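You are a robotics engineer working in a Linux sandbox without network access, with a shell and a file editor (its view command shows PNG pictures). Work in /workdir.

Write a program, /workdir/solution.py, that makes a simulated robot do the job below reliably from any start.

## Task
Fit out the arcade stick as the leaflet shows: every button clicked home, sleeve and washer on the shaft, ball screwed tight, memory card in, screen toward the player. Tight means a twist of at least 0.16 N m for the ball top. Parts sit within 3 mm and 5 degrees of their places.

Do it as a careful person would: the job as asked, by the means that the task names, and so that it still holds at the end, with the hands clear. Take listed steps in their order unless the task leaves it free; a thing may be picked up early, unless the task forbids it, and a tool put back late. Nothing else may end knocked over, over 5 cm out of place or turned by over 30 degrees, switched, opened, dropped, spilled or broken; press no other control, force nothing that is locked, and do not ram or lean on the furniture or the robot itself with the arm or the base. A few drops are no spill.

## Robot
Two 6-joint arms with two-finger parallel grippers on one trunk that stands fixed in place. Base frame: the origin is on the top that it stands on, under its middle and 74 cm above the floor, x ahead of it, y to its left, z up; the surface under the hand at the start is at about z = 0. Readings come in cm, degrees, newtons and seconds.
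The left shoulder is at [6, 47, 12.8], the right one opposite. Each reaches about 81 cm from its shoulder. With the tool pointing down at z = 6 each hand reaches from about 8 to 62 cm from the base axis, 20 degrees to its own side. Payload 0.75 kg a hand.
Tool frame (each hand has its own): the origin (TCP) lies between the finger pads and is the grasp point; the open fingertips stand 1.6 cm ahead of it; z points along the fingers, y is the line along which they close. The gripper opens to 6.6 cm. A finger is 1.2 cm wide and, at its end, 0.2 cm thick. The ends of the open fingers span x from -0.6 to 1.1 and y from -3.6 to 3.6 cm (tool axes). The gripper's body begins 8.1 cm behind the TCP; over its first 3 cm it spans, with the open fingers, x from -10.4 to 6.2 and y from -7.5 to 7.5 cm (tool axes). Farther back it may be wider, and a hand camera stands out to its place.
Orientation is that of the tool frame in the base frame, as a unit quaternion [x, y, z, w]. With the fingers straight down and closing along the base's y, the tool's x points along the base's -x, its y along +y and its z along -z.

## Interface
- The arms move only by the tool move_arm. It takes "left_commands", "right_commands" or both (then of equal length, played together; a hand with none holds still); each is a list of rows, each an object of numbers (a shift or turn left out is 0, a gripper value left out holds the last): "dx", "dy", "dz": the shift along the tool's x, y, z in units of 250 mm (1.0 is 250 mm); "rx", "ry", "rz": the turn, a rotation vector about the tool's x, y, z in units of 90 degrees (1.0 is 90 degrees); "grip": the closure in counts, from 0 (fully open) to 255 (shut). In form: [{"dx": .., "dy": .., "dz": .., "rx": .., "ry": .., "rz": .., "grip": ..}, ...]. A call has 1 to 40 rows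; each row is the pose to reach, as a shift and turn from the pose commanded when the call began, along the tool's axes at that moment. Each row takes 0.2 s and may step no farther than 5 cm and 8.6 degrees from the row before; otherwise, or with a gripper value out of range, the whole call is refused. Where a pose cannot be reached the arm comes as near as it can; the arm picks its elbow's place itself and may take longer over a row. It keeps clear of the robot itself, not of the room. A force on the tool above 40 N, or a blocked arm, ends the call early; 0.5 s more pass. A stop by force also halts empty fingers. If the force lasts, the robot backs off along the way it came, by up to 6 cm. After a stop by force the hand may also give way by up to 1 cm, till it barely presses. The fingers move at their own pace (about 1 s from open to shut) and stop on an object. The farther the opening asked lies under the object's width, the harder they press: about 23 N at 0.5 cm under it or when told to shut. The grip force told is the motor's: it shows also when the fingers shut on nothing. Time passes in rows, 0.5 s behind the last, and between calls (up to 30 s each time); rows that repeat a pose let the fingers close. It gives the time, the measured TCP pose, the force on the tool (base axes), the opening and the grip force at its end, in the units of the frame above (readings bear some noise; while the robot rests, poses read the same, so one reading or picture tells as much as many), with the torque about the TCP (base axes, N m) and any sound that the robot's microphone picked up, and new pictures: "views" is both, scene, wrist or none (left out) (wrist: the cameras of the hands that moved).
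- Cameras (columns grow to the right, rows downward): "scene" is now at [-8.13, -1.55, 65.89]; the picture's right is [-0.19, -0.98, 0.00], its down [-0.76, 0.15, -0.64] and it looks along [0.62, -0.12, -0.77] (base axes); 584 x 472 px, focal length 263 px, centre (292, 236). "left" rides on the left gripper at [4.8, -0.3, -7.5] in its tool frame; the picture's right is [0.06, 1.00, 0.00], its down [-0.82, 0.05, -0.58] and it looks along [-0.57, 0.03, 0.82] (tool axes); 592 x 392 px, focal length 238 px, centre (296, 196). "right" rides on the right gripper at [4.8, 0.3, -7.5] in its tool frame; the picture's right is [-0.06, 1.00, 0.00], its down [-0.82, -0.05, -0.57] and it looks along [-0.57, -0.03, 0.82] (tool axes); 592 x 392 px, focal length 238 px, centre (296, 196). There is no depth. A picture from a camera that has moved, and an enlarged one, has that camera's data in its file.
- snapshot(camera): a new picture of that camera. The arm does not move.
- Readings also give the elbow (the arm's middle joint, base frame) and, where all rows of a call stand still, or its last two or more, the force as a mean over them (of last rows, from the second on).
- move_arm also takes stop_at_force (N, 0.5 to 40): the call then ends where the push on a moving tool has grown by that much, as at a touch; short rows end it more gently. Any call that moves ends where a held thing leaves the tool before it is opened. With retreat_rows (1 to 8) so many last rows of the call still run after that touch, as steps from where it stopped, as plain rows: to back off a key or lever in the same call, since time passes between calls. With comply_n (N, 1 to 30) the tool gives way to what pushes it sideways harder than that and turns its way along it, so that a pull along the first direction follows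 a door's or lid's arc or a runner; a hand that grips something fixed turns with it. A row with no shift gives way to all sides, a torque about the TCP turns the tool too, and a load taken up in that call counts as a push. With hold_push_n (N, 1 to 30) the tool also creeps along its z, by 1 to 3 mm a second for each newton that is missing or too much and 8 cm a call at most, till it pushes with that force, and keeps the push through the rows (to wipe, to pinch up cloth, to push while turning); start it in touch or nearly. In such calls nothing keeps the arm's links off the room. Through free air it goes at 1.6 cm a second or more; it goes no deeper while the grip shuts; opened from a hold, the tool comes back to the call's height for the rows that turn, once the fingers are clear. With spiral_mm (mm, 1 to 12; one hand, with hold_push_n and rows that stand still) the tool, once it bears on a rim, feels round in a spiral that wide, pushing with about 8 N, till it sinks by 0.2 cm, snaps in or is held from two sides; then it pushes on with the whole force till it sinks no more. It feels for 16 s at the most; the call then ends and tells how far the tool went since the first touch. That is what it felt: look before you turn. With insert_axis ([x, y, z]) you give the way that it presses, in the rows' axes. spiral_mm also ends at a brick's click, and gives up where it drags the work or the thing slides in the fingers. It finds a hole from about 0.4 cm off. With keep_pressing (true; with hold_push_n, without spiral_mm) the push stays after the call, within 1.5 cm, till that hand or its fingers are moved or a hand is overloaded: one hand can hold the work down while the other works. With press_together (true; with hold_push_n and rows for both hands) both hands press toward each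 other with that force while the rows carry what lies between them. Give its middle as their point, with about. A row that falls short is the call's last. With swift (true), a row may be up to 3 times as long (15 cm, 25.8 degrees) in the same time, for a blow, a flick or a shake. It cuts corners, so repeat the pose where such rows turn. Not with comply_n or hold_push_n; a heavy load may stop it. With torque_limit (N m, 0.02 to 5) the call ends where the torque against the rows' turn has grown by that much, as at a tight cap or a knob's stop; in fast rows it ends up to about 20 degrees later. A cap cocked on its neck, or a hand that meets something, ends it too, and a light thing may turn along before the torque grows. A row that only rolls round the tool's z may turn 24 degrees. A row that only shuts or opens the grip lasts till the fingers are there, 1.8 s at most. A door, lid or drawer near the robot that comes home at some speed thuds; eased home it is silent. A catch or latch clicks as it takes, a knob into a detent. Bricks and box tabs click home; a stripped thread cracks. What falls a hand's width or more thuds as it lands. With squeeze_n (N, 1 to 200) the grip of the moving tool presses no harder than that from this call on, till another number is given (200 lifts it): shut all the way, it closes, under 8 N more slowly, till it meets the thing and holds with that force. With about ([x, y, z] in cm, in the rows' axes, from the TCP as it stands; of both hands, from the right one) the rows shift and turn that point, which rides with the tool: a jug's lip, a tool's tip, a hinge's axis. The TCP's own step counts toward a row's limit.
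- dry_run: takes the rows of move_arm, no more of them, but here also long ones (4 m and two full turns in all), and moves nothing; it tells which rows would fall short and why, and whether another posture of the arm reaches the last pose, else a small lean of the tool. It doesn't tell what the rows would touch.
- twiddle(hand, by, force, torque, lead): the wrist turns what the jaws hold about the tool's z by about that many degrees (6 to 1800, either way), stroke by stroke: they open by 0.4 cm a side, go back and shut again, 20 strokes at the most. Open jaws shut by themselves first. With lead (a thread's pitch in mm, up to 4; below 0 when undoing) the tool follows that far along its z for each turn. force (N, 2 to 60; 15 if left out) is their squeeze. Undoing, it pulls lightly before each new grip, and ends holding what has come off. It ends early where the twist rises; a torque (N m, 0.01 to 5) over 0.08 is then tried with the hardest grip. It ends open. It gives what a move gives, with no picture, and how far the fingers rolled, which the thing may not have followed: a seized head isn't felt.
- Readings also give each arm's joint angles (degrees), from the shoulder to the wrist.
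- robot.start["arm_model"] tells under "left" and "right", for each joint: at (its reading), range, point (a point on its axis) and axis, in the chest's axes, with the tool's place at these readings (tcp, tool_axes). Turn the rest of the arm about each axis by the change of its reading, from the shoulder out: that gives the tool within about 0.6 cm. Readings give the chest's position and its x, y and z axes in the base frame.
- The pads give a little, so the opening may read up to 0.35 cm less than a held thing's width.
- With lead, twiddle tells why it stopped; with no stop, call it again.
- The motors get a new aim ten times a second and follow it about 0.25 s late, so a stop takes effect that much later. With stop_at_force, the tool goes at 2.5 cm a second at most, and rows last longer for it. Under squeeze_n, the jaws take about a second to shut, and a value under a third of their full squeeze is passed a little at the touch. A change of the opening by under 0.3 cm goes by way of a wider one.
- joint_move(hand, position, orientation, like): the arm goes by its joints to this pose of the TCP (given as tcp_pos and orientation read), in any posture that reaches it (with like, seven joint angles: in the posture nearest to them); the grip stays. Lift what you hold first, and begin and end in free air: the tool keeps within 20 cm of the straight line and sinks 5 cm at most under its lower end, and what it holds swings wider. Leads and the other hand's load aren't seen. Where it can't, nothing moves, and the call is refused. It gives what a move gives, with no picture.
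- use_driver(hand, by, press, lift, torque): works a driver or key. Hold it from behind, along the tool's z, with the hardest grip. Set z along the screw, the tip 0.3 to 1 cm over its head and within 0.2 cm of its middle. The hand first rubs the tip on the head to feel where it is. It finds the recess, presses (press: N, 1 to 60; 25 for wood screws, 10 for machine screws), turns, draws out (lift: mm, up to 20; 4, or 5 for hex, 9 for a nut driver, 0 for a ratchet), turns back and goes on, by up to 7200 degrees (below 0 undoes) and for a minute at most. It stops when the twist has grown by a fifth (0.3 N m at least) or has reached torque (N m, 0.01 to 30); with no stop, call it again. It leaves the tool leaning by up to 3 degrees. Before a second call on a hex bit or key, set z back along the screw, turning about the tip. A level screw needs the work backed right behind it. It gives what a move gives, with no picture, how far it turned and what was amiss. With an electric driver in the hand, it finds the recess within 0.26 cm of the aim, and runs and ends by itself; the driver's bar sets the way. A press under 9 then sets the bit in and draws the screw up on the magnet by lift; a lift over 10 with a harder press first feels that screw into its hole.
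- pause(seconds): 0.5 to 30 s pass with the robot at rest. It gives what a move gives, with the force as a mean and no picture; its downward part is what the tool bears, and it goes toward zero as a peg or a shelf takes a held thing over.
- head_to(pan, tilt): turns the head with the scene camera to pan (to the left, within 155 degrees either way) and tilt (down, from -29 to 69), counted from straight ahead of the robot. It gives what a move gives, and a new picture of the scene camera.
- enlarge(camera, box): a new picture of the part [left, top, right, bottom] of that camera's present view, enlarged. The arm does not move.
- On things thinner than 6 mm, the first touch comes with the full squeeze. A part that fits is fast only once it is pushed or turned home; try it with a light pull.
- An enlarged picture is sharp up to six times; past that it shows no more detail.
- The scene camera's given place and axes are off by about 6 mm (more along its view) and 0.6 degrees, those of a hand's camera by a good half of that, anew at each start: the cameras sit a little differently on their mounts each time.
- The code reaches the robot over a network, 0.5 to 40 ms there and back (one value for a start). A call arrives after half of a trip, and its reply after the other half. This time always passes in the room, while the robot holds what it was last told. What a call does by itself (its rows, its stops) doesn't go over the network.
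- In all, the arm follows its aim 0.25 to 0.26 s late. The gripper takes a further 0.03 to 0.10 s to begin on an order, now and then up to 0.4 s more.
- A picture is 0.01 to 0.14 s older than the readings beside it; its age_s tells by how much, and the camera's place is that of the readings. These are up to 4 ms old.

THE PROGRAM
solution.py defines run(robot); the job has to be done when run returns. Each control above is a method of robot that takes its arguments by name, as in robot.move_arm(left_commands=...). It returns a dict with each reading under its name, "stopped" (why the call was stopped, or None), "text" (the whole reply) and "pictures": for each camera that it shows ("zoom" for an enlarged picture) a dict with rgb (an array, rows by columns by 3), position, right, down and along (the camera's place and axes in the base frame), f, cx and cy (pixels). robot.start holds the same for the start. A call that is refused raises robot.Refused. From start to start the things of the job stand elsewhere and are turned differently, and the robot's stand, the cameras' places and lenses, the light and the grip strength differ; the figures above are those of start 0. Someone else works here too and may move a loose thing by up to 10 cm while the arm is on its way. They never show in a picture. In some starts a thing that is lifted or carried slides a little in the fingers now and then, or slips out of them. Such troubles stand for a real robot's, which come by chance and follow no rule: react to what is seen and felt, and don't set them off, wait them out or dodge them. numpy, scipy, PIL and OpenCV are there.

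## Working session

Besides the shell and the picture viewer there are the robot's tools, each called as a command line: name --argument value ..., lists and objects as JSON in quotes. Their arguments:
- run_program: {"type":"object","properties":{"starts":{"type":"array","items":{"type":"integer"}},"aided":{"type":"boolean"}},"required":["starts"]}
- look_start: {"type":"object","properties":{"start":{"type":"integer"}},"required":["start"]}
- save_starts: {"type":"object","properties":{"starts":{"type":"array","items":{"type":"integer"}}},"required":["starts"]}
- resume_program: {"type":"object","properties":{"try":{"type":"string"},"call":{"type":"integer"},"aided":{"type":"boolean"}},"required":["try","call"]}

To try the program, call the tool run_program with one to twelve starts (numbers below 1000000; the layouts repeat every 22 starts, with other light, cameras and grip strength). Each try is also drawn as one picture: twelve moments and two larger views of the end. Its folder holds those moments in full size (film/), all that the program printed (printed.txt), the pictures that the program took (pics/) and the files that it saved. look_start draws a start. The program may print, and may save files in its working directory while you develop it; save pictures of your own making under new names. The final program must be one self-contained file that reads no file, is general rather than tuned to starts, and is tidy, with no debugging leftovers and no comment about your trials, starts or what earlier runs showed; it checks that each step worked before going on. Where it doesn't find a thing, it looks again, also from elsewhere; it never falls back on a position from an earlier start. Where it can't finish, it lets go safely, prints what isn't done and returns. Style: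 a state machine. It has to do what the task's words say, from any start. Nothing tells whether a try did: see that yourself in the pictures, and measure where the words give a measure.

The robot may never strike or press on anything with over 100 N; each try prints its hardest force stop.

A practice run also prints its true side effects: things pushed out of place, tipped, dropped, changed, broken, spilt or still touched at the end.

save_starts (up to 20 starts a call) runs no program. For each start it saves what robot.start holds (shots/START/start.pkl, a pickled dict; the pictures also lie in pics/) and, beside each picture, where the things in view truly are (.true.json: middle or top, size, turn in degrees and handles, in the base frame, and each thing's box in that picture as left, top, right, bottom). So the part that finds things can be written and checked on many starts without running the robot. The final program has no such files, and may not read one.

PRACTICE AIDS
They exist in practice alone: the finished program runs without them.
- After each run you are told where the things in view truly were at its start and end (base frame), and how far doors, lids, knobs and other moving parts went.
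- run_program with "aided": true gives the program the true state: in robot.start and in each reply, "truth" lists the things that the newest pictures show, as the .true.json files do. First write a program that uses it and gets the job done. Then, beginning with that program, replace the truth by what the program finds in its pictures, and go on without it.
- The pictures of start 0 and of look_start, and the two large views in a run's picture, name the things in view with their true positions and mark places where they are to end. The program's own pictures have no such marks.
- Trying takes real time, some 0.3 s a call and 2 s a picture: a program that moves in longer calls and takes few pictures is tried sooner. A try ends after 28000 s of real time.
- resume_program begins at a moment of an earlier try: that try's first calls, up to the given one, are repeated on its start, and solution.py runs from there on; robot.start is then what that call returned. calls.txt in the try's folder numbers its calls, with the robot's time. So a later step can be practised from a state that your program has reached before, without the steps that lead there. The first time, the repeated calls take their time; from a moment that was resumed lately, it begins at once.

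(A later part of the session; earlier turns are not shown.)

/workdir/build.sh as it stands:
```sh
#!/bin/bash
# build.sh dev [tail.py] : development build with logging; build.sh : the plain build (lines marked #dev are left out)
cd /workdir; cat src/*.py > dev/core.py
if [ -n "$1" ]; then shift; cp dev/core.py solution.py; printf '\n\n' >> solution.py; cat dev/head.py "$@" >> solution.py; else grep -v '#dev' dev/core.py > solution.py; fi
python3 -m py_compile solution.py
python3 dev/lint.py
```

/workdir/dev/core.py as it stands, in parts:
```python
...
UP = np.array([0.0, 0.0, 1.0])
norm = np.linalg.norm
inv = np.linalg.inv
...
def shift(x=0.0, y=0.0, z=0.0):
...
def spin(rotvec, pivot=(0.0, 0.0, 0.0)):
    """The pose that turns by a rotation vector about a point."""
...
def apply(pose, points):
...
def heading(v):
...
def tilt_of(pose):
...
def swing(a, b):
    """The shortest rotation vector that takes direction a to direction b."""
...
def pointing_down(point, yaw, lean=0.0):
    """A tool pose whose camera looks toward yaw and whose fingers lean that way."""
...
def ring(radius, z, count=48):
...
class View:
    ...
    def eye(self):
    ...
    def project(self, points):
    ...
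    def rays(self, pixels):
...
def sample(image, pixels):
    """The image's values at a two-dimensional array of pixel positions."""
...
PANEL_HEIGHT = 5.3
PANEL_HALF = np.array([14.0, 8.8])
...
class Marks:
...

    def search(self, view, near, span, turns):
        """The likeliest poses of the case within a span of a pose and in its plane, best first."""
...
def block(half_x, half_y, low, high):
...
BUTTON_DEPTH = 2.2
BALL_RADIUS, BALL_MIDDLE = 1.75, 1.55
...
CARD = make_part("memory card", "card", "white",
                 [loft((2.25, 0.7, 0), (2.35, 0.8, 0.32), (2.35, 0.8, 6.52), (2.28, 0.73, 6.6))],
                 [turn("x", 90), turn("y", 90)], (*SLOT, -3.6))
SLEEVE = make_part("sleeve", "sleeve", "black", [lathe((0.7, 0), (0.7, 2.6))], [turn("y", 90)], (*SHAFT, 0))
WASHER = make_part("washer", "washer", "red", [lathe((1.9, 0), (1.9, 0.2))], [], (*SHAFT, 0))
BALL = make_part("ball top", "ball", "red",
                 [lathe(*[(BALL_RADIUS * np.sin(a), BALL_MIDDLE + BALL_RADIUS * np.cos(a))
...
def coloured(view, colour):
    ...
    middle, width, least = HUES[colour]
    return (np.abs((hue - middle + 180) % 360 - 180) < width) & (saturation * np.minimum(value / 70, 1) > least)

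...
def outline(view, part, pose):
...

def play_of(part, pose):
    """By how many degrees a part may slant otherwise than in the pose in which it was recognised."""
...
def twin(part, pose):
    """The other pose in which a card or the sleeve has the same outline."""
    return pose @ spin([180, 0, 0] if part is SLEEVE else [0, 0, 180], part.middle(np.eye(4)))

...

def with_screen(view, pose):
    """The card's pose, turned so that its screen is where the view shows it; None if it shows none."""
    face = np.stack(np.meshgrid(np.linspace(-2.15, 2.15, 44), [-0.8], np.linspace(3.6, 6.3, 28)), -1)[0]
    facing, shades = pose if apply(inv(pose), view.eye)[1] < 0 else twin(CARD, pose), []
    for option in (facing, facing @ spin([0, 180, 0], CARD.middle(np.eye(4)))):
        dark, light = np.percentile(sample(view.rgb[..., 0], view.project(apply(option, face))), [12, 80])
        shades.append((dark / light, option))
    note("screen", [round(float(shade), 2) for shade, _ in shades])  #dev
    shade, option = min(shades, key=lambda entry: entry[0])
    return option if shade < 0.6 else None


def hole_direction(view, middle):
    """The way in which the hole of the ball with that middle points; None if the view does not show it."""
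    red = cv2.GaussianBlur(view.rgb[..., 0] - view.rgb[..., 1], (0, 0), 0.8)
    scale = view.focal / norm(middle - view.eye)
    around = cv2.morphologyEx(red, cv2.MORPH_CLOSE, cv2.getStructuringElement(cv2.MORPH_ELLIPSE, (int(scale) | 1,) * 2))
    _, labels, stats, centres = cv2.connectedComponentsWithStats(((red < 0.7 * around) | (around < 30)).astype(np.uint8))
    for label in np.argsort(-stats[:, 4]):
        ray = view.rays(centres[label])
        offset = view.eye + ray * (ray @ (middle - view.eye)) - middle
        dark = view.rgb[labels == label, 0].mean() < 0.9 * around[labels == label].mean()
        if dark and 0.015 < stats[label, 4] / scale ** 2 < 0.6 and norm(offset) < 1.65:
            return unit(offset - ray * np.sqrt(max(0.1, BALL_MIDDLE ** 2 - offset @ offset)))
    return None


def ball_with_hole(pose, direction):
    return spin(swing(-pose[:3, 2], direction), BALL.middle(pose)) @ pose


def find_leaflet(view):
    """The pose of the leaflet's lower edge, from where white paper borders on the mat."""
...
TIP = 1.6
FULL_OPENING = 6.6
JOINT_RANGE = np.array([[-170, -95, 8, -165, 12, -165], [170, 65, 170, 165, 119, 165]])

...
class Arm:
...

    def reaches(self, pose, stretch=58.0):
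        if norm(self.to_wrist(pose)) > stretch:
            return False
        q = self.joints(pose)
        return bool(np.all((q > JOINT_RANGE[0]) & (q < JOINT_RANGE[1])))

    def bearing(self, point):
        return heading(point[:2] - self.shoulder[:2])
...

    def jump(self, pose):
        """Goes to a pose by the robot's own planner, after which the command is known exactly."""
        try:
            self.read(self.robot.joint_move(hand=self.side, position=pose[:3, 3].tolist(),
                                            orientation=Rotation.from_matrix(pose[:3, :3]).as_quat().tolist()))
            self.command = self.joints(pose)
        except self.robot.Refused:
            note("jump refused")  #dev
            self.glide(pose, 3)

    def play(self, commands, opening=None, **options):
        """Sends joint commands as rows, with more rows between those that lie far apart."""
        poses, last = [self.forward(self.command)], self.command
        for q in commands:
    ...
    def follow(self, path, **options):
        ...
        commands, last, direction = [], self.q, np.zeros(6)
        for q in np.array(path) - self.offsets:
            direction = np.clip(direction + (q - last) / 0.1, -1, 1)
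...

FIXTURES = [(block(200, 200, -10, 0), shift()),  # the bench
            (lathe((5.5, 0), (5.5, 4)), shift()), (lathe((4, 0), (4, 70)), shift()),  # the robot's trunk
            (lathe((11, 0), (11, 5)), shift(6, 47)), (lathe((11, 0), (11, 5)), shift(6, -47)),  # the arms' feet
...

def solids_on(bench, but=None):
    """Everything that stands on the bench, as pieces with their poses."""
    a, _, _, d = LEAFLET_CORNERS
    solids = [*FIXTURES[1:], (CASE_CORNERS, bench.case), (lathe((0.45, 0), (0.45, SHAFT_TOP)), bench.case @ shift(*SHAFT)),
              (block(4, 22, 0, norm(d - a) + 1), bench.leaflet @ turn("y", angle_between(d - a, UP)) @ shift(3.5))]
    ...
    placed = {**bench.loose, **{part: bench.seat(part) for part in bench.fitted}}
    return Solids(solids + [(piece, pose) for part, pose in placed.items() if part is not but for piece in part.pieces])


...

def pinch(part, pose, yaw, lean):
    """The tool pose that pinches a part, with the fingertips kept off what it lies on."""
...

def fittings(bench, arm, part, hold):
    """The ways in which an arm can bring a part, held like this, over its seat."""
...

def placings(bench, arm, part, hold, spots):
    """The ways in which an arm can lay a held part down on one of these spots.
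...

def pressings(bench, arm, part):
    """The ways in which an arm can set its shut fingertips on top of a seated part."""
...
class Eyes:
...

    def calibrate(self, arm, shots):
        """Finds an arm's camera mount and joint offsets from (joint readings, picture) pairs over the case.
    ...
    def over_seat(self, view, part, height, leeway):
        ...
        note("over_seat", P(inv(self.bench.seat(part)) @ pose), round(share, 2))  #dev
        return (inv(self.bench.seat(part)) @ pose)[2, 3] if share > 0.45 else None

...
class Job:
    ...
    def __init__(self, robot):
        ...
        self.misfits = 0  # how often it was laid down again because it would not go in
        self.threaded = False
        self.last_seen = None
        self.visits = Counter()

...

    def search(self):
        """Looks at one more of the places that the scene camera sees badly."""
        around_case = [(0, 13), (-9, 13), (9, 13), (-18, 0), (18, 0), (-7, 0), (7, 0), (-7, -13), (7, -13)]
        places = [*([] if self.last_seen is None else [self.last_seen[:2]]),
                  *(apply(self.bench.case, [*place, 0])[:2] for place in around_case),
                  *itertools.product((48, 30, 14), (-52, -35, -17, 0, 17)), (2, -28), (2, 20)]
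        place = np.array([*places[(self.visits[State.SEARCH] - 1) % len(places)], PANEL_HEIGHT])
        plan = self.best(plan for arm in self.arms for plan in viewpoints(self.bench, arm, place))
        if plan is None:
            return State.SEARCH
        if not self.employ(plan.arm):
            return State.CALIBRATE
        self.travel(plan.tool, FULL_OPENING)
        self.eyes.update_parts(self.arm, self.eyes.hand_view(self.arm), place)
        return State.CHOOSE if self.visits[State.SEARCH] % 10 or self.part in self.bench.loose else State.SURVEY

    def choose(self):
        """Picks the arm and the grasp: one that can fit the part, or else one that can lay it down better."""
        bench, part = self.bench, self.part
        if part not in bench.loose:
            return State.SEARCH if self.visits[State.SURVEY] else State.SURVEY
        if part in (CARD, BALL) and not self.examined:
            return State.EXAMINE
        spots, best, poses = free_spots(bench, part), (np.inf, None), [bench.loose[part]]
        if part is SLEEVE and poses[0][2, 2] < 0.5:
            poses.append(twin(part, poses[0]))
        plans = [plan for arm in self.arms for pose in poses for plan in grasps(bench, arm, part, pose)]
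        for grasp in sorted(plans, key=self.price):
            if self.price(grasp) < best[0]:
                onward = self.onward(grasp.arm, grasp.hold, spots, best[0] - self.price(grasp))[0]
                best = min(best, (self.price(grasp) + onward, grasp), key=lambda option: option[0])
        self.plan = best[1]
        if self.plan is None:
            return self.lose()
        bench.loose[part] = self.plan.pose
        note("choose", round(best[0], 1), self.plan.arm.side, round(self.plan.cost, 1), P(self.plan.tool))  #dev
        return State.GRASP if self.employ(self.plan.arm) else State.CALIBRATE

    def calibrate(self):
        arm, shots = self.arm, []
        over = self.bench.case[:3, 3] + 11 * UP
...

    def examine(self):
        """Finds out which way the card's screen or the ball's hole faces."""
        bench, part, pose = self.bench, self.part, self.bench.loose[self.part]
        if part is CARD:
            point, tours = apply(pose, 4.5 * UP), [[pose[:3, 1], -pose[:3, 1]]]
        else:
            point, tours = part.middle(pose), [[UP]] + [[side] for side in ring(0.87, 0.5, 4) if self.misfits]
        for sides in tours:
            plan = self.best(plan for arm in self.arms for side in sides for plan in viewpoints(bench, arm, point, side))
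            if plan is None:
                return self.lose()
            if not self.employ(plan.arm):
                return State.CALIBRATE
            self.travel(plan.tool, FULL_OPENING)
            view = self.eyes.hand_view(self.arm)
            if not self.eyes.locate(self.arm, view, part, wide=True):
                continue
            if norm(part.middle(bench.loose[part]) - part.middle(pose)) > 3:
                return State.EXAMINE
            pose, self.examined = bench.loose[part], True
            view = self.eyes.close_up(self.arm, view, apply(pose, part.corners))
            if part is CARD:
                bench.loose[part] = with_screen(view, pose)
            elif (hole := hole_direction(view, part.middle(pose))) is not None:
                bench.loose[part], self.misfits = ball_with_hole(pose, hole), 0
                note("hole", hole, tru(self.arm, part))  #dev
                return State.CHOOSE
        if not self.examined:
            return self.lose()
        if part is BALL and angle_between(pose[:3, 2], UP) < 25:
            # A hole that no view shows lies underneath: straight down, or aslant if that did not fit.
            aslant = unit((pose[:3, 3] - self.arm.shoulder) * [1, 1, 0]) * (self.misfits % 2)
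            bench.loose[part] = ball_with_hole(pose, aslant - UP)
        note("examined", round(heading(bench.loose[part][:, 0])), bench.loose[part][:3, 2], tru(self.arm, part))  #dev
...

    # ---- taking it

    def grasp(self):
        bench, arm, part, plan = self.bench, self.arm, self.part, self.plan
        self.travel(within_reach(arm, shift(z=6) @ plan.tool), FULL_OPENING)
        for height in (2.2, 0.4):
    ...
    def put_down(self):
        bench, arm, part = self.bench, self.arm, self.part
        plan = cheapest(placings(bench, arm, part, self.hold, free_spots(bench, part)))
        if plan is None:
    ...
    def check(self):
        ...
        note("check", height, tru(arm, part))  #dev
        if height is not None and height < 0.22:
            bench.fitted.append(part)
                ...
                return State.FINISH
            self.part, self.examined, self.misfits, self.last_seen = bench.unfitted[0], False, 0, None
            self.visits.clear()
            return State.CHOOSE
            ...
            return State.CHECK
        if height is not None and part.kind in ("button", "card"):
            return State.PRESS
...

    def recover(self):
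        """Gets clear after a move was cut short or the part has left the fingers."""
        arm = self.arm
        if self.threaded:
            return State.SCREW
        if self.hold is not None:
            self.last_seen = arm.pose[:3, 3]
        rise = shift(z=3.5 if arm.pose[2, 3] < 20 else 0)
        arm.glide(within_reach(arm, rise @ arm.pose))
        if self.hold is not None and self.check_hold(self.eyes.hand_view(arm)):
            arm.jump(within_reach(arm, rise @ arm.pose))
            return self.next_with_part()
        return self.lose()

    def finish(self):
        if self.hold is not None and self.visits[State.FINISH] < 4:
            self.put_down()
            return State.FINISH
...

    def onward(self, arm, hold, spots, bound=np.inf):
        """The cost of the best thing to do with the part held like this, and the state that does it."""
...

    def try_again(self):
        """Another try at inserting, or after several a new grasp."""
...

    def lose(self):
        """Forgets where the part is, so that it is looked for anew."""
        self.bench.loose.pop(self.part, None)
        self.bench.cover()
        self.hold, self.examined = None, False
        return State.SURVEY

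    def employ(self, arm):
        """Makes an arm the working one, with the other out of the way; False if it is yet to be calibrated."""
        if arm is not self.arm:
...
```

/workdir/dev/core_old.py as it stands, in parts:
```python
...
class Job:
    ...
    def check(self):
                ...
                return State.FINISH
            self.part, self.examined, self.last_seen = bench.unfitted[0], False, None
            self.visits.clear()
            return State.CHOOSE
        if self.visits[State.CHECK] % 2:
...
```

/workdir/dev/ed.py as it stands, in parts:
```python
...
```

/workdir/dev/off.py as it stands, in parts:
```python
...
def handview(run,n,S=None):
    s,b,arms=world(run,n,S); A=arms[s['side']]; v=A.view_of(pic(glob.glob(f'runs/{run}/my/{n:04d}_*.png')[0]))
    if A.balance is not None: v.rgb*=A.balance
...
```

View /tmp/m1.png

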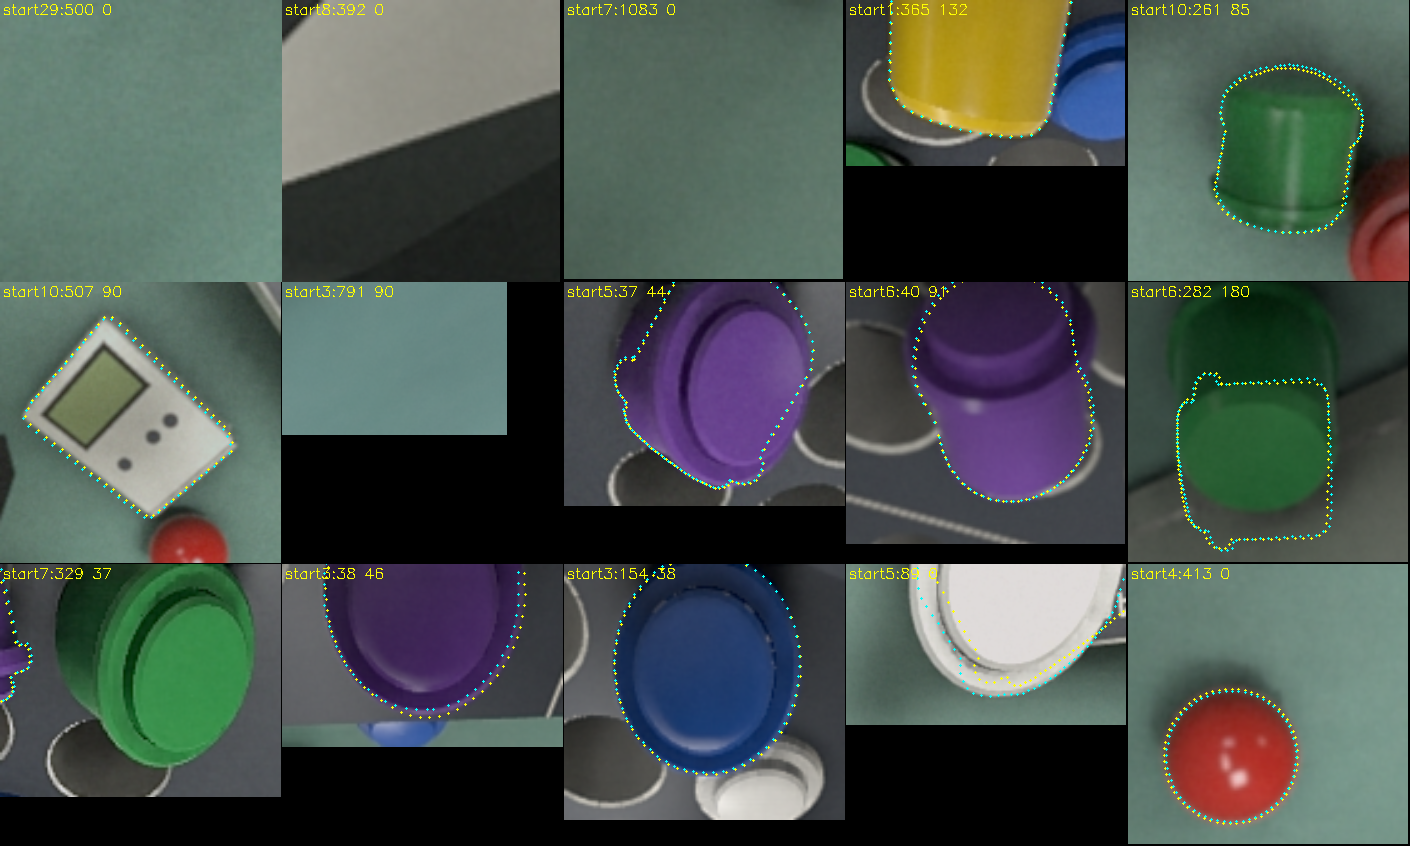

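```bash
cd /workdir && cat > /tmp/e.py <<'E'
from ed import *
sub('30','np.minimum(value / 70, 1)','np.minimum(value / 40, 1)')
sub('70','self.travel(within_reach(arm, shift(z=6) @ plan.tool), FULL_OPENING)','self.travel(within_reach(arm, shift(z=3) @ plan.tool @ shift(z=-3)), FULL_OPENING)')
sub('dev/off.py',"""A=arms[s['side']]; v=A.view_of(pic(glob.glob(f'runs/{run}/my/{n:04d}_*.png')[0]))""","""f=glob.glob(f'runs/{run}/my/{n:04d}_*.png')[0]; A=arms.get(f.split('_')[-1][:-4],arms[s['side']]); v=A.view_of(pic(f))""")
E
./py /tmp/e.py; time ./py dev/chk_all.py h 027 031;  ./py dev/sv.py '*'
```

```text
027_start0 15 (0.9s each)
027_start10 2 (1.8s each)
027_start2 12 (1.0s each)
027_start29 13 (1.0s each)
   305 memory card MISSING e31.4 a90 [5.6, -8.4, 3.3] 0
027_start4 13 (1.0s each)
   316 sleeve MISSING e13.0 a90 [49.4, -2.7, 1.3] 0
027_start6 10 (1.1s each)
027_start8 13 (1.0s each)
027_start9 12 (1.1s each)
031_start1 35 (1.3s each)
   87 purple button MISSING e6.6 a0 [43.0, -38.3, 1.6] 84
   365 yellow button MISSING e0.8 a-47 [24.8, -14.7, 6.2] 132
031_start10 26 (1.3s each)
   598 sleeve MISSING e28.4 a90 [46.5, 3.3, 1.3] 0
031_start3 33 (1.6s each)
   38 purple button  e0.5 a84 [27.6, -25.7, 6.2] 46
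   154 blue button  e0.1 a10 [26.6, -18.0, 6.2] 38
   575 pink button  e0.2 a-180 [27.6, -26.0, 3.2] 180
   693 orange button  e13.3 a3 [56.1, -43.4, 1.3] 84
   883 sleeve MISSING e10.5 a-90 [27.9, -6.1, 6.0] 90
   985 ball top MISSING e62.4 a0 [42.2, 4.4, 1.6] 0
031_start5 29 (1.3s each)
   89 white button MISSING e5.0 a0 [35.7, -26.7, 6.8] 0
   747 memory card  e0.5 a32 [43.2, -48.3, 2.3] 58
031_start6 27 (1.4s each)
   282 green button  e0.4 a-96 [21.3, -17.4, 1.5] 180
031_start7 38 (1.2s each)

027_start10_62 white button MISSING [55.8, -26.3, 1.9] 84
027_start10_7 sleeve MISSING [46.5, 3.3, 1.3] 0
027_start4_323 sleeve e0.6 a90 [49.4, -2.7, 1.3] 0
031_start10_7 sleeve MISSING [46.5, 3.3, 1.3] 0
031_start3_338 yellow button MISSING [-52.8, -79.0, -72.4] 84
031_start3_571 pink button e1.2 a-43 [27.6, -26.0, 3.2] 180
031_start3_952 washer e0.5 a-24 [26.5, -8.2, 6.1] 156
031_start5_757 memory card e1.5 a32 [43.2, -48.3, 2.3] 58
031_start7_145 white button MISSING [47.1, -23.4, 1.6] 84
031_start7_197 blue button e0.4 a87 [38.8, -24.8, 1.5] 0
031_start7_559 pink button e1.1 a140 [33.9, -23.9, 4.7] 0

real	3m5.880s
user	5m9.969s
sys	0m27.561s
```

```bash
cd /workdir && python3 -c "
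import pickle
s=pickle.load(open('shots/0/start.pkl','rb')); print(s['arm_model']['right']['range'], s['arm_model']['right']['at'])"
cat > /tmp/e.py <<'E'
from ed import *
# --- arm
between('40','    def reaches(','    def bearing','''    def reaches(self, pose, stretch=58.0):
        if norm(self.to_wrist(pose)) > stretch:
            return False
        q = self.joints(pose) - self.offsets
        return bool(np.all((q > JOINT_RANGE[0] + 3) & (q < JOINT_RANGE[1] - 3)))

''')
between('40','    def jump(','    def play','''    def jump(self, pose):
        """Goes to a pose by the robot's own planner, after which the command is known exactly."""
        q = (self.joints(pose) - self.offsets).clip(*JOINT_RANGE)
        told = self.forward(q)
        try:
            self.read(self.robot.joint_move(hand=self.side, position=told[:3, 3].tolist(),
                                            orientation=Rotation.from_matrix(told[:3, :3]).as_quat().tolist()))
            self.command = q
        except self.robot.Refused:
            note("jump refused")  #dev
            self.glide(pose, 3)

''')
sub('40','for q in np.array(path) - self.offsets:','for q in (path - self.offsets).clip(*JOINT_RANGE):')
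E
./py /tmp/e.py
```

```text
[[-175.0, 175.0], [-104.0, 70.0], [0.0, 0.0], [2.0, 178.0], [-175.0, 175.0], [-105.0, 126.0], [-175.0, 175.0]] [-1.47, -7.36, 0.0, 80.0, -0.12, 107.93, -1.53]
```

```bash
cd /workdir && cat > /tmp/e.py <<'E'
from ed import *
sub('40','[[-170, -95, 8, -165, 12, -165], [170, 65, 170, 165, 119, 165]]','[[-172, -99, 5, -169, 8, -169], [172, 68, 174, 169, 123, 169]]')
sub('40','JOINT_RANGE[0] + 3) & (q < JOINT_RANGE[1] - 3)','JOINT_RANGE[0] + 4) & (q < JOINT_RANGE[1] - 4)')
sub('50','''[(block(200, 200, -10, 0), shift()),  # the bench
            (lathe''','[(lathe')
sub('50','''def solids_on(bench, but=None):
    """Everything that stands on the bench, as pieces with their poses."""''','''def solids_on(bench, but=None, above=0.0):
    """Everything that stands on the bench, but for one part, and rises above that height."""''')
sub('50','*FIXTURES[1:]','*FIXTURES')
sub('50','''    return Solids(solids + [(piece, pose) for part, pose in placed.items() if part is not but for piece in part.pieces])
''','''    solids += [(piece, pose) for part, pose in placed.items() if part is not but for piece in part.pieces]
    return Solids([(piece, pose) for piece, pose in solids if apply(pose, piece)[:, 2].max() > above])
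''')
between('50','def pinch(','def fittings','''def pinch(part, pose, yaw, lean, floor=0.0):
    """The tool pose that pinches a part, with the fingertips kept off what it lies on."""
    height, past = PINCHES[part.kind]
    if part.kind == "button" and tilt_of(pose) > 100:
        height = BUTTON_DEPTH / 2
    tool = pointing_down(apply(pose, [0, 0, height]), yaw, lean) @ shift(0 if part is BALL else -0.25, 0, past - TIP)
    tips = apply(tool, [(-0.3, 0, TIP), (0.9, 0, TIP)])[:, 2].min()
    return shift(z=max(0, floor + (0 if part is WASHER else 0.15) - tips)) @ tool


def floor_under(bench, part, pose):
    """How far down the fingertips may go beside a loose part."""
    lowest = apply(pose, part.corners)[:, 2].min()
    if inside(bench.case, PANEL_HALF, part.middle(pose)):
        return max(lowest, PANEL_HEIGHT - 0.1)
    return lowest - 0.8 * (part is WASHER and lowest > 1.2)


def grasps(bench, arm, part, pose):
    """The ways in which an arm can take a loose part that lies in this pose.

    The fingers close square to its axis; where there is no room for that, a grasp from above may be askew."""
    floor = floor_under(bench, part, pose)
    solids, standing = solids_on(bench, part, floor + 0.5), abs(pose[2, 2]) > 0.98
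    for twist, lean in itertools.product(range(0, 360, 90 if part is CARD else 15), LEANS):
        askew = not standing and twist % 180 > 0
        if askew and lean:
            continue
        tool = pinch(part, pose, heading(pose[:, 0 if standing else 2]) + twist, lean, floor)
        cost = posture_cost(arm, tool) + 10 * askew
        for gap in (0.8, 0.4) if cost < np.inf else ():
            opening = width_in(part, inv(tool) @ pose) + 2 * gap
            total = cost + room_cost(solids.room(tool, opening)) + 3 * (0.8 - gap)
            if total < np.inf and opening < FULL_OPENING:
                yield Plan(total, arm, tool, opening, pose)


''')
between('50','def placings(','def pressings','''def righting_cost(arm, part, pose):
    """What it will take to fit a part that is laid down in this pose."""
    tilt = tilt_of(pose)
    if tilt < 8:
        return 0.0
    next_grasp = pinch(part, pose, heading(-pose[:, 2]), max(LEANS))
    return 30 * np.ceil(tilt / 97) + min(30, posture_cost(arm, next_grasp))


def placing(bench, arm, part, hold, spots):
    """The best way in which an arm can lay a held part down on one of these spots; None if there is none."""
    solids, opening = solids_on(bench, part), min(FULL_OPENING, width_in(part, hold) + 2 * RELEASE_GAP)
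    steady = np.array([0, 85] if part is BALL else [tilt_of(rest) for rest in part.rests])
    leans = (heading(-hold[[2, 0], 2]) + np.r_[steady, -steady] + 180) % 360 - 180
    plans = []
    for lean in (lean for lean in {*leans, 0} if min(LEANS) - 8 < lean < max(LEANS) + 8):
        wobbly = np.abs(tilt_of(pointing_down(UP, 0, lean) @ hold) - steady).min() > 8
        reach = 55 + HAND_LENGTH * np.sin(np.radians(abs(lean)))
        near = [spot for spot in spots if norm(spot[1][:2] - arm.shoulder[:2]) < reach]
        for (cost, spot), yaw in itertools.product(near[:24:3], range(0, 360, 30)):
            tool = pointing_down((0, 0, 0), yaw, lean)
            tool[:3, 3] = spot - [*part.middle(tool @ hold)[:2], apply(tool @ hold, part.corners)[:, 2].min()]
            if (cost := cost + posture_cost(arm, tool) / 2 + 20 * wobbly) < np.inf:
                plans.append(Plan(cost + righting_cost(arm, part, tool @ hold), arm, tool, opening, tool @ hold))
    plans.sort(key=lambda plan: plan.cost)
    return next((plan for plan in plans if solids.room(plan.tool, opening) > 0.8), None)


''')
# --- seeing which way card and ball face
between('30','def with_screen(','def find_leaflet','''def with_screen(view, pose):
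    """Whether the view shows the card's screen, and the card's pose with the screen there, or else behind."""
    face = np.stack(np.meshgrid(np.linspace(-2.15, 2.15, 44), [-0.8], np.linspace(3.6, 6.3, 28)), -1)[0]
    facing, shades = pose if apply(inv(pose), view.eye)[1] < 0 else twin(CARD, pose), []
    for option in (facing, facing @ spin([0, 180, 0], CARD.middle(np.eye(4)))):
        dark, light = np.percentile(sample(view.rgb[..., 0], view.project(apply(option, face))), [12, 80])
        shades.append((dark / light, option))
    note("screen", [round(float(shade), 2) for shade, _ in shades])  #dev
    shade, option = min(shades, key=lambda entry: entry[0])
    return (True, option) if shade < 0.6 else (False, twin(CARD, facing))


def with_hole(view, pose):
    """Whether the view shows the ball's hole, and the ball's pose with the hole there, or else underneath."""
    red, middle = cv2.GaussianBlur(view.rgb[..., 0] - view.rgb[..., 1], (0, 0), 0.8), BALL.middle(pose)
    scale, upright = view.focal / norm(middle - view.eye), shift(*middle - BALL_MIDDLE * UP)
    around = cv2.morphologyEx(red, cv2.MORPH_CLOSE, cv2.getStructuringElement(cv2.MORPH_ELLIPSE, (int(scale) | 1,) * 2))
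    pale = (red < 0.7 * around) | (around < 30)
    _, labels, stats, centres = cv2.connectedComponentsWithStats(pale.astype(np.uint8))
    for label in np.argsort(-stats[:, 4]):
        ray = view.rays(centres[label])
        offset = view.eye + ray * (ray @ (middle - view.eye)) - middle
        dark = view.rgb[labels == label, 0].mean() < 0.9 * around[labels == label].mean()
        if dark and 0.015 < stats[label, 4] / scale ** 2 < 0.6 and norm(offset) < 1.65:
            hole = offset - ray * np.sqrt(max(0.1, BALL_MIDDLE ** 2 - offset @ offset))
            return True, spin(swing(-UP, hole), middle) @ upright
    return False, upright


''')
sub('30','''    """The other pose in which a card or the sleeve has the same outline."""
    return pose @ spin([180, 0, 0] if part is SLEEVE else [0, 0, 180], part.middle(np.eye(4)))''','''    """The pose turned by half a turn, in which the card, the sleeve or the ball has the same outline."""
    return pose @ spin([0, 0, 180] if part is CARD else [180, 0, 0], part.middle(np.eye(4)))''')
sub('60','''if share > 0.45 else None''','''if share > (0.5 if part in (CARD, SLEEVE) else 0.62) else None''')
# --- job
between('70','    def search(','    def calibrate','''    def search(self):
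        """Looks at one more of the places that the scene camera sees badly, nearest to the part's last place first."""
        around_case = [(0, 13), (-9, 13), (9, 13), (-18, 0), (18, 0), (-7, 0), (7, 0), (-7, -13), (7, -13)]
        places = [*(apply(self.bench.case, [*place, 0])[:2] for place in around_case),
                  *itertools.product((48, 30, 14), (-52, -35, -17, 0, 17)), (2, -28), (2, 20)]
        if self.last_seen is not None:
            places = sorted([self.last_seen[:2], *places], key=lambda place: norm(place - self.last_seen[:2]))
        place = np.array([*places[(self.visits[State.SEARCH] - 1) % len(places)], PANEL_HEIGHT])
        plan = self.best(plan for arm in self.arms for plan in viewpoints(self.bench, arm, place))
        if plan is None:
            return State.SEARCH
        if not self.employ(plan.arm):
            self.visits[State.SEARCH] -= 1
            return State.CALIBRATE
        self.travel(plan.tool, FULL_OPENING)
        self.eyes.update_parts(self.arm, self.eyes.hand_view(self.arm), place)
        return State.CHOOSE if self.visits[State.SEARCH] % 10 or self.part in self.bench.loose else State.SURVEY

    def choose(self):
        """Picks the arm and the grasp: one that can fit the part, or else one that can lay it down better."""
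        bench, part = self.bench, self.part
        if part not in bench.loose:
            return State.SEARCH if self.visits[State.SURVEY] else State.SURVEY
        if part in (CARD, BALL) and not self.examined:
            return State.EXAMINE
        poses = [bench.loose[part]]
        if part is SLEEVE and tilt_of(poses[0]) > 60:
            poses.append(twin(part, poses[0]))
        plans = [plan for arm in self.arms for pose in poses for plan in grasps(bench, arm, part, pose)]
        spots, weighed, least, self.plan = free_spots(bench, part), set(), np.inf, None
        for plan in sorted(plans, key=self.price):
            manner = (plan.arm, *plan.hold[:3, 0 if part is CARD else 2:3].round(1).flat)
            if self.price(plan) < least and manner not in weighed:
                weighed.add(manner)
                cost = self.price(plan) + self.onward(plan, plan.hold, spots, least - self.price(plan))[0]
                if cost < least:
                    least, self.plan = cost, plan
        if self.plan is None:
            return self.lose()
        bench.loose[part] = self.plan.pose
        note("choose", round(least, 1), self.plan.arm.side, round(self.plan.cost, 1), P(self.plan.tool))  #dev
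        return State.GRASP if self.employ(self.plan.arm) else State.CALIBRATE

''')
between('70','    def examine(','    # ---- taking it','''    def examine(self):
        """Finds out which way the card's screen or the ball's hole faces; from all sides, once it has been moved."""
        bench, part, pose = self.bench, self.part, self.bench.loose[self.part]
        point = apply(pose, 4.5 * UP) if part is CARD else part.middle(pose)
        sides = [pose[:3, 1], -pose[:3, 1]] if part is CARD else [UP]
        if self.last_seen is None:
            looks = [sides]
        else:
            looks = [[side] for side in (*sides, *(ring(0.87, 0.5, 4) if part is BALL else ())) if side[2] > -0.5]
        for look in looks:
            plan = self.best(plan for arm in self.arms for side in look for plan in viewpoints(bench, arm, point, side))
            if plan is None:
                return self.lose()
            if not self.employ(plan.arm):
                self.examined = False
                return State.CALIBRATE
            self.travel(plan.tool, FULL_OPENING)
            view = self.eyes.hand_view(self.arm)
            if not self.eyes.locate(self.arm, view, part, wide=True):
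                continue
            if norm(part.middle(bench.loose[part]) - part.middle(pose)) > 3:
                return State.EXAMINE
            view = self.eyes.close_up(self.arm, view, apply(bench.loose[part], part.corners))
            shown, bench.loose[part] = (with_screen if part is CARD else with_hole)(view, bench.loose[part])
            note("examined", shown, round(heading(bench.loose[part][:, 0])), bench.loose[part][:3, 2], tru(self.arm, part))  #dev
            self.examined = True
            if shown:
                return State.CHOOSE
        if part is BALL and self.misfits > 1:  # its hole lies aslant underneath: turning it over will show that
            bench.loose[part], self.misfits = twin(part, bench.loose[part]), 0
        return State.CHOOSE if self.examined else self.lose()

''')
sub('70','plan = cheapest(placings(bench, arm, part, self.hold, free_spots(bench, part)))','plan = placing(bench, arm, part, self.hold, free_spots(bench, part))')
between('70','    def onward(','    def try_again','''    def onward(self, grasp, hold, spots, bound=np.inf):
        """The cost of the best thing to do with the part after a grasp, and the state that does it.

        The card and the ball are fitted only after they have been examined standing upright."""
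        bench, part, options = self.bench, self.part, [(np.inf, State.PUT_DOWN)]
        if part not in (CARD, BALL) or tilt_of(grasp.pose) < 10:
            options += [(plan.cost, State.CARRY) for plan in fittings(bench, grasp.arm, part, hold)]
        if min(bound, *(cost for cost, _ in options)) > 5 and (plan := placing(bench, grasp.arm, part, hold, spots)):
            options.append((plan.cost + 5, State.PUT_DOWN))
        return min(options, key=lambda option: option[0])

    def next_with_part(self):
        return self.onward(self.plan, self.hold, free_spots(self.bench, self.part))[1]

''')
between('70','    def lose(','    def employ','''    def lose(self):
        """Forgets where the part is, so that it is looked for anew: mostly by the scene camera first."""
        if self.part in self.bench.loose:
            self.last_seen = self.bench.loose.pop(self.part)[:3, 3]
        self.bench.cover()
        self.hold, self.examined, self.losses = None, False, self.losses + 1
        return State.SURVEY if self.losses % 3 else State.SEARCH

''')
sub('70','''        self.threaded = False
        self.last_seen = None
''','''        self.losses = 0  # how often it was not where it was thought to be
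        self.last_seen = None  # where it was last, once it has been taken or lost
        self.threaded = False
''')
sub('70','''            self.part, self.examined, self.misfits, self.last_seen = bench.unfitted[0], False, 0, None
''','''            self.part, self.examined, self.last_seen = bench.unfitted[0], False, None
            self.misfits = self.losses = 0
''')
sub('70','height is not None and height < 0.22:','height is not None and height < (0.3 if part is CARD else 0.22):')
sub('70','''        if height is not None and part.kind in ("button", "card"):''','''        if height is not None and part.kind in ("button", "card") and self.visits[State.CHECK] % 6:''')
between('70','    def recover(','    def finish','''    def recover(self):
        """Gets clear after a move was cut short or the part has left the fingers."""
        arm, seat = self.arm, self.bench.seat(self.part)
        if self.threaded:
            return State.SCREW
        here = arm.pose
        arm.jump(within_reach(arm, shift(z=4.5 if here[2, 3] < 20 else 1) @ here))
        if self.hold is not None:
            if self.check_hold(self.eyes.hand_view(arm)):
                return self.next_with_part()
            self.hold, self.last_seen = None, here[:3, 3]
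        if self.part not in self.bench.loose and norm((here - seat)[:2, 3]) < 3:
            self.bench.cover(self.part)
            return State.CHECK
        return self.lose()

''')
E
./py /tmp/e.py; ./build.sh dev; grep -h "screen" runs/03*/notes.txt runs/027*/notes.txt | head
```

```text
718 screen 1.0 0.86
742 screen 1.0 0.75
763 screen 1.0 0.93
788 screen -1.0 0.84
812 screen 1.0 0.87
836 screen -1.0 0.92
484 screen 1.0 0.19
508 screen 1.0 0.73
532 screen -1.0 0.23
555 screen 1.0 0.91
```

```bash
cd /workdir && cat > /tmp/e.py <<'E'
from ed import *
sub('70','[pose[:3, 1], -pose[:3, 1]] if part is CARD','[-pose[:3, 1], pose[:3, 1]] if part is CARD')
E
./py /tmp/e.py; cat > /tmp/a.py <<'E'
from off import *
import re
ims=[]
for r in sorted(glob.glob('runs/027*')+glob.glob('runs/031*')):
    run=os.path.basename(r); N=open(r+'/notes.txt').read(); L=load(r)
    for n in list(map(int,re.findall(r'(\d+) screen',N)))[:4]:
        core.note=lambda *a:None
        v,b,A,s=handview(run,n-1); A.opening=6.6; Eyes(None,b).locate(A,v,CARD,True)
        z=A.view_of(pic(f'{r}/my/{n:04d}_zoom.png')); z.rgb*=A.balance; out=[]; core.note=lambda *a:out.append(a[1])
        shown,pose=with_screen(z,b.loose[CARD]); t=truth_at(L,n,'card')
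        im=draw(z,CARD,pose); cv2.circle(im,tuple(z.project(apply(pose,[0,-.8,5])).astype(int)),9,(255,0,0),-1); im=cv2.resize(im,None,fx=.4,fy=.4); cv2.putText(im,f'{run[4:]} {out[0]}',(2,14),0,.45,(255,255,0)); ims.append(im)
save('/tmp/m1.png',tile(ims,6))
E
rm -f /tmp/m?.png; ./py /tmp/a.py
```

```text
(no output)
```

View /tmp/m1.png

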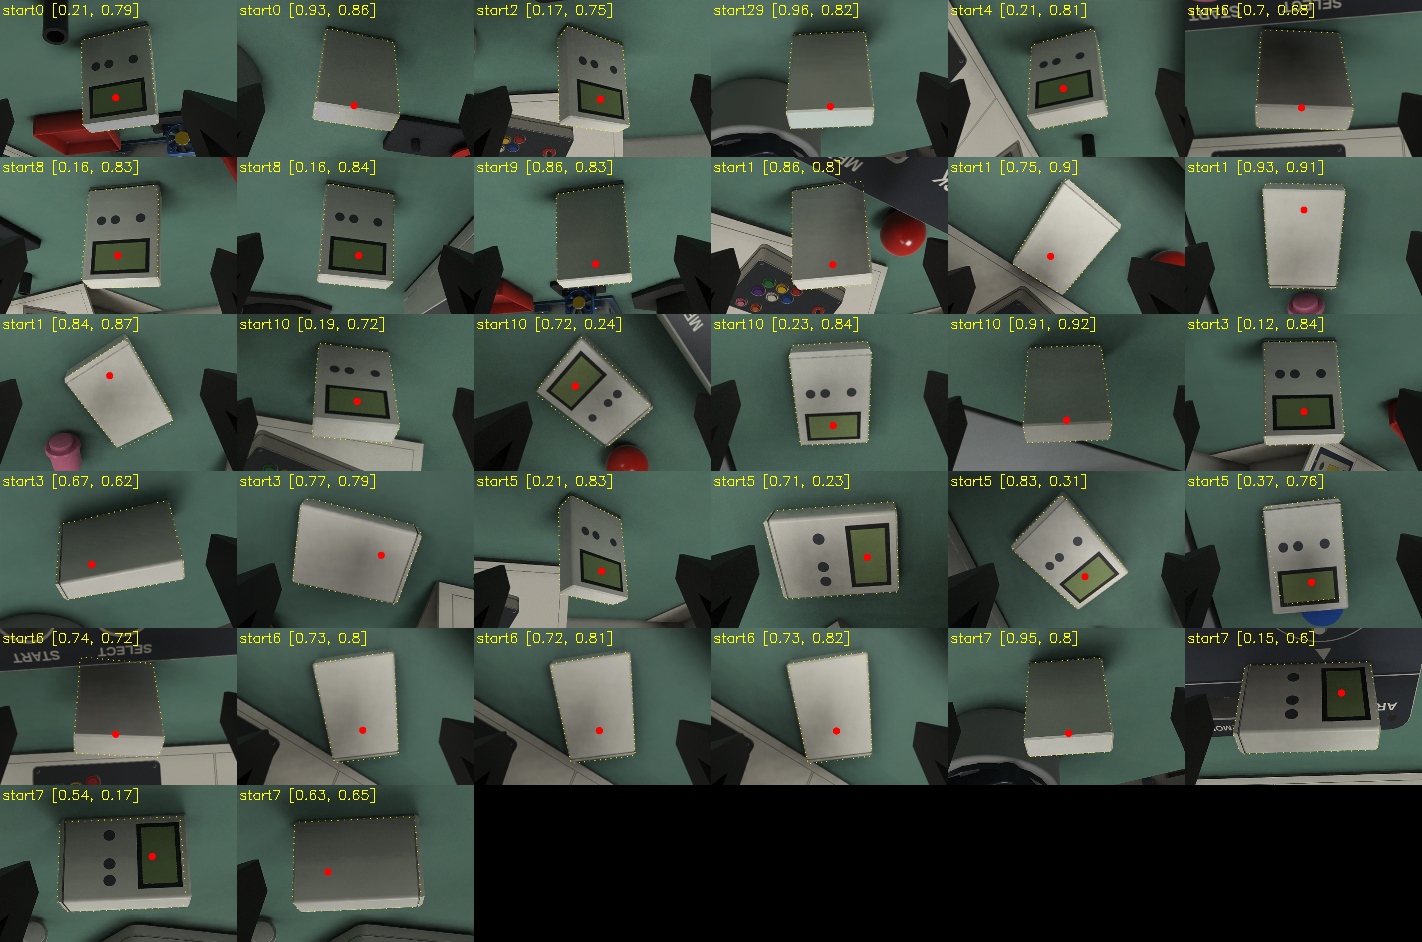

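```bash
cd /workdir && sed -i 's/if shade < 0.6 else/if shade < 0.48 else/' src/30_parts.py && cat > dev/chk_plan.py <<'E'
"""chains choose and placing from the poses met in some runs"""
from off import *
from multiprocessing import Pool
core.note=lambda *a:None
def fake(b,arms,s):
    j=Job.__new__(Job); j.bench=b; j.arms=arms['left'],arms['right']; j.arm=arms[s['side']]; j.part=PARTS[s['part']]; j.examined=True; j.visits=Counter(); j.losses=0
    def employ(a): j.arm=a; return True
    j.employ=employ; return j
def chain(j):
    b=j.bench; out=[]
    for k in range(6):
        t0=time.time(); tilt=tilt_of(b.loose[j.part])
        if j.choose() is not State.GRASP: return out+[f'{tilt:.0f} NO GRASP']
        p=j.plan; j.hold=p.hold; nx=j.next_with_part(); out.append(f'{tilt:.0f}({p.arm.side[0]} c{p.cost:.0f} {time.time()-t0:.1f}s)')
        if nx is State.CARRY: return out
        b.loose[j.part]=placing(b,p.arm,j.part,p.hold,free_spots(b,j.part)).pose
    return out+['LOOP']
def job(run):
    out=[]; done=set(); S=states(run)
    for s in S:
        T=s['loose'].get(s['part'])
        if s['state']!='CHOOSE' or T is None or tilt_of(T)<5 and T[2,3]<4 and not (s['part']=='washer' and T[2,3]<1.2): continue
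        if s['part'] in done: continue
        done.add(s['part']); _,b,arms=world(run,s['n']+1,[s]); out.append(f"{run} {s['n']} {s['part']} {T[:3,3].round(0)} "+' '.join(chain(fake(b,arms,s))))
    return '\n'.join(out)
if __name__=='__main__':
    with Pool() as P_: print('\n'.join(P_.map(job,[os.path.basename(r) for a in sys.argv[1:] for r in sorted(glob.glob(f'runs/{a}*'))],1)))
E
time ./py dev/chk_plan.py 031
```

```text
031_start1 36 purple button [ 15. -18.   3.] 180(r c3 5.7s) 85(r c7 4.8s) 0(r c0 0.8s)
031_start1 260 green button [ 25. -14.   5.] 0(r c0 0.8s)
031_start1 363 yellow button [ 26. -15.   7.] 85(r c5 3.0s)
031_start1 424 red button [ 32. -17.   7.] 85(r c9 3.9s)
031_start1 485 pink button [ 42. -29.   1.] 85(r c4 5.8s) 85(r c6 3.2s)
031_start1 657 orange button [ 42. -31.   3.] 180(r c4 3.4s) 85(r c7 3.6s) 0(r c0 0.5s)
031_start1 739 memory card [43. -6.  1.] 90 NO GRASP
031_start1 944 sleeve [28. 21.  1.] 90(l c6 2.3s)
031_start1 1006 washer [26. -7.  5.] 0(r c0 0.8s)
031_start1 1138 ball top [ 45. -47.   0.] 45(r c1 1.1s) 0(r c0 0.5s)
031_start10 36 purple button [ 26. -49.   1.] 85(r c3 2.9s) 0(r c0 0.6s)
031_start10 90 white button [ 44. -26.   1.] 85(r c5 3.7s) 85(r c5 3.8s)
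031_start10 169 blue button [ 36. -33.   1.] 85(r c3 3.5s) 0(r c0 0.6s)
031_start10 237 green button [ 25. -34.   1.] 85(r c10 2.2s) 85(r c5 4.0s) 0(r c0 0.6s)
031_start10 293 yellow button [ 46. -25.   1.] 85(r c10 1.5s) 85(r c5 3.5s) 0(r c0 0.7s)
031_start10 337 red button [ 25. -15.   7.] 85(r c5 3.3s)
031_start10 387 pink button [ 28. -25.   5.] 0(r c0 0.7s)
031_start10 446 orange button [ 38. -43.   1.] 85(r c5 3.3s)
031_start10 505 memory card [ 38. -16.   1.] 90(r c4 1.4s) 90(r c3 2.9s) 0(r c1 0.1s)
031_start10 596 sleeve [ 44. -26.   1.] 90(r c1 4.7s) 90(r c0 6.2s) 90(r c0 4.1s) 90(r c0 4.3s) 90(r c0 3.9s) 90(r c0 4.5s) LOOP
031_start10 687 washer [28. -2.  5.] 0(r c0 0.9s)
031_start3 36 purple button [ 28. -27.   7.] 85(r c5 2.8s)
031_start3 86 white button [ 29. -20.   5.] 0(r c0 0.5s)
031_start3 152 blue button [ 27. -20.   7.] 85(r c5 2.9s)
031_start3 206 green button [ 21. -26.   7.] 85(r c5 3.7s)
031_start3 392 red button [ 52. -46.   1.] 85(r c1 6.4s) 85(r c8 3.1s)
031_start3 573 pink button [ 27. -26.   5.] 0(r c0 0.5s)
031_start3 674 orange button [ 12. -17.   2.] 85(r c1 8.5s) 85(r c5 3.2s)
031_start3 789 memory card [  5. -18.   2.] 90(r c3 3.1s) 0(r c0 0.2s)
031_start3 871 sleeve [ 46. -57.   1.] 90(r c11 1.3s) 90(r c3 3.4s) 0(r c0 0.5s)
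031_start3 916 washer [26.  5. -0.] 0(r c1 1.1s)
031_start3 1019 ball top [ 42. -20.   2.] 132(r c1 3.0s) 85(r c3 2.6s) 0(r c0 0.5s)
031_start5 35 purple button [ 28. -21.   7.] 85(r c5 3.0s)
031_start5 96 white button [ 41. -28.   1.] 85(r c13 3.2s)
031_start5 158 blue button [ 32. -10.   5.] 0(r c0 0.6s)
031_start5 373 green button [ 26. -21.   7.] 85(r c5 3.5s)
031_start5 490 red button [ 24. -14.   7.] 85(r c5 2.7s)
031_start5 586 pink button [ 34. -22.   6.] 85(r c5 2.8s)
031_start5 647 orange button [ 50. -27.   1.] 85 NO GRASP
031_start5 691 memory card [41. 11.  1.] 90(l c2 1.7s) 90(r c0 1.5s) 90(r c0 2.8s) 90(r c4 2.7s) 0(r c0 0.2s)
031_start5 819 sleeve [ 11. -18.   1.] 90(r c5 4.6s) 0(r c0 0.5s)
031_start5 893 washer [25.  7.  0.] 0(r c6 1.2s)
031_start5 941 ball top [12. -4.  3.] 153(r c3 4.4s) 85(r c3 2.4s) 0(r c0 0.5s)
031_start6 38 purple button [ 31. -23.   7.] 85(r c4 1.9s)
031_start6 142 blue button [ 31. -17.   7.] 85(r c0 5.3s) 85(r c5 2.5s)
031_start6 280 green button [ 22. -17.   1.] 85(r c6 1.0s)
031_start6 404 yellow button [ 22. -25.   1.] 85 NO GRASP
031_start6 448 red button [ 27. -31.   7.] 85(r c3 1.8s) 0(r c0 0.5s)
031_start6 482 pink button [ 22. -47.   1.] 85(r c4 3.9s) 85(r c5 3.3s) 0(r c0 0.5s)
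031_start6 562 orange button [ 18. -43.   1.] 85(r c0 1.5s) 85(r c3 3.3s) 0(r c0 0.5s)
031_start6 634 memory card [ 46. -20.   1.] 90 NO GRASP
031_start6 677 sleeve [ 18. -17.   1.] 90(r c2 4.2s) 90(r c6 3.2s)
031_start6 786 washer [41.  2.  0.] 0(r c2 0.8s)
031_start6 993 ball top [ 44. -47.   2.] 116(r c0 4.5s) 85(r c0 5.4s) 85(r c3 2.4s) 0(r c0 0.5s)
031_start7 36 purple button [ 28. -22.   5.] 0(r c0 0.5s)
031_start7 256 green button [ 44. -40.   1.] 85(r c5 4.0s) 0(r c0 0.5s)
031_start7 378 yellow button [ 35. -28.   1.] 85(r c6 2.7s)
031_start7 445 red button [ 23. -14.   5.] 0(r c0 0.6s)
031_start7 559 pink button [ 38. -24.   1.] 85(r c14 0.5s) 85(r c5 2.8s)
031_start7 605 orange button [ 45. -38.   1.] 85(r c8 2.7s)
031_start7 674 memory card [32. -8.  7.] 90(l c4 3.7s) 0(r c0 0.2s)
031_start7 929 sleeve [35.  5.  1.] 90(l c7 4.9s) 0(r c0 0.7s)
031_start7 1049 washer [25.  3. -0.] 0(r c1 1.2s)
031_start7 1112 ball top [43. 16.  2.] 116(l c1 4.3s) 85(r c1 7.0s) 85(r c3 2.3s) 0(r c0 0.6s)
real	2m32.846s
user	4m34.365s
sys	0m0.268s
```

```bash
cd /workdir && cat > /tmp/a.py <<'E'
from chk_plan import *
def get(run,n):
    s=[s for s in states(run) if s['n']==n and s['state']=='CHOOSE'][0]; _,b,arms=world(run,n+1,[s]); return fake(b,arms,s)
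for run,n in (('031_start10',596),('031_start5',691)):
    j=get(run,n); b=j.bench
    for k in range(3):
        j.choose(); p=j.plan; pl=placing(b,p.arm,j.part,p.hold,free_spots(b,j.part)); b.loose[j.part]=pl.pose
        ng=pinch(j.part,pl.pose,heading(-pl.pose[:,2]),52)
        print(run,p.arm.side,round(pl.cost,1),pl.pose[:3,3],pl.pose[:3,2],'next',posture_cost(p.arm,ng),solids_on(b,j.part).room(ng,3),[ (round(g.cost,1),round(tilt_of(g.tool)),round(j.onward(g,g.hold,free_spots(b,j.part))[0],1)) for g in grasps(b,p.arm,j.part,pl.pose) if tilt_of(g.tool)<135])
ims=[]
for run,n in (('031_start1',739),('031_start5',647),('031_start6',404),('031_start6',634)):
    j=get(run,n); b=j.bench; T=b.loose[j.part]
    v=Eyes(Replay(run,n-4),b).scene(0,0)[1]; c=v.project(j.part.middle(T)); ims.append(draw(cropped(v,c-150,c+150)[0],j.part,T))
save('/tmp/m1.png',tile(ims,4))
E
rm -f /tmp/m?.png; ./py /tmp/a.py
```

```text
031_start10 right 35.9 [ 38.7 -30.    0.7] [ 1. -0. -0.] next 5.41479623681353 -1.900000000000091 []
031_start10 right 35.4 [ 38.7 -30.    0.7] [1. 0. 0.] next 5.41479623681353 -1.9000000000000945 []
031_start10 right 35.4 [ 38.7 -30.    0.7] [1. 0. 0.] next 5.41479623681353 -1.9000000000000945 []
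031_start5 left 36.9 [15.3 -6.   0.8] [-1. -0. -0.] next 5.544141204463325 -2.762960030400856 []
031_start5 right 36.0 [ 42.35 -50.86   0.8 ] [ 0.5   0.87 -0.  ] next 5.534251296356969 -0.5945324832728573 [(np.float64(6.3), 128, np.float64(43.7)), (np.float64(7.5), 128, np.float64(43.7))]
031_start5 right 35.4 [ 41.14 -46.35   0.8 ] [ 0.87 -0.5  -0.  ] next 5.409534140055544 -0.2965030458332141 [(np.float64(7.6), 128, np.float64(43.7)), (np.float64(8.8), 128, np.float64(43.7))]
```

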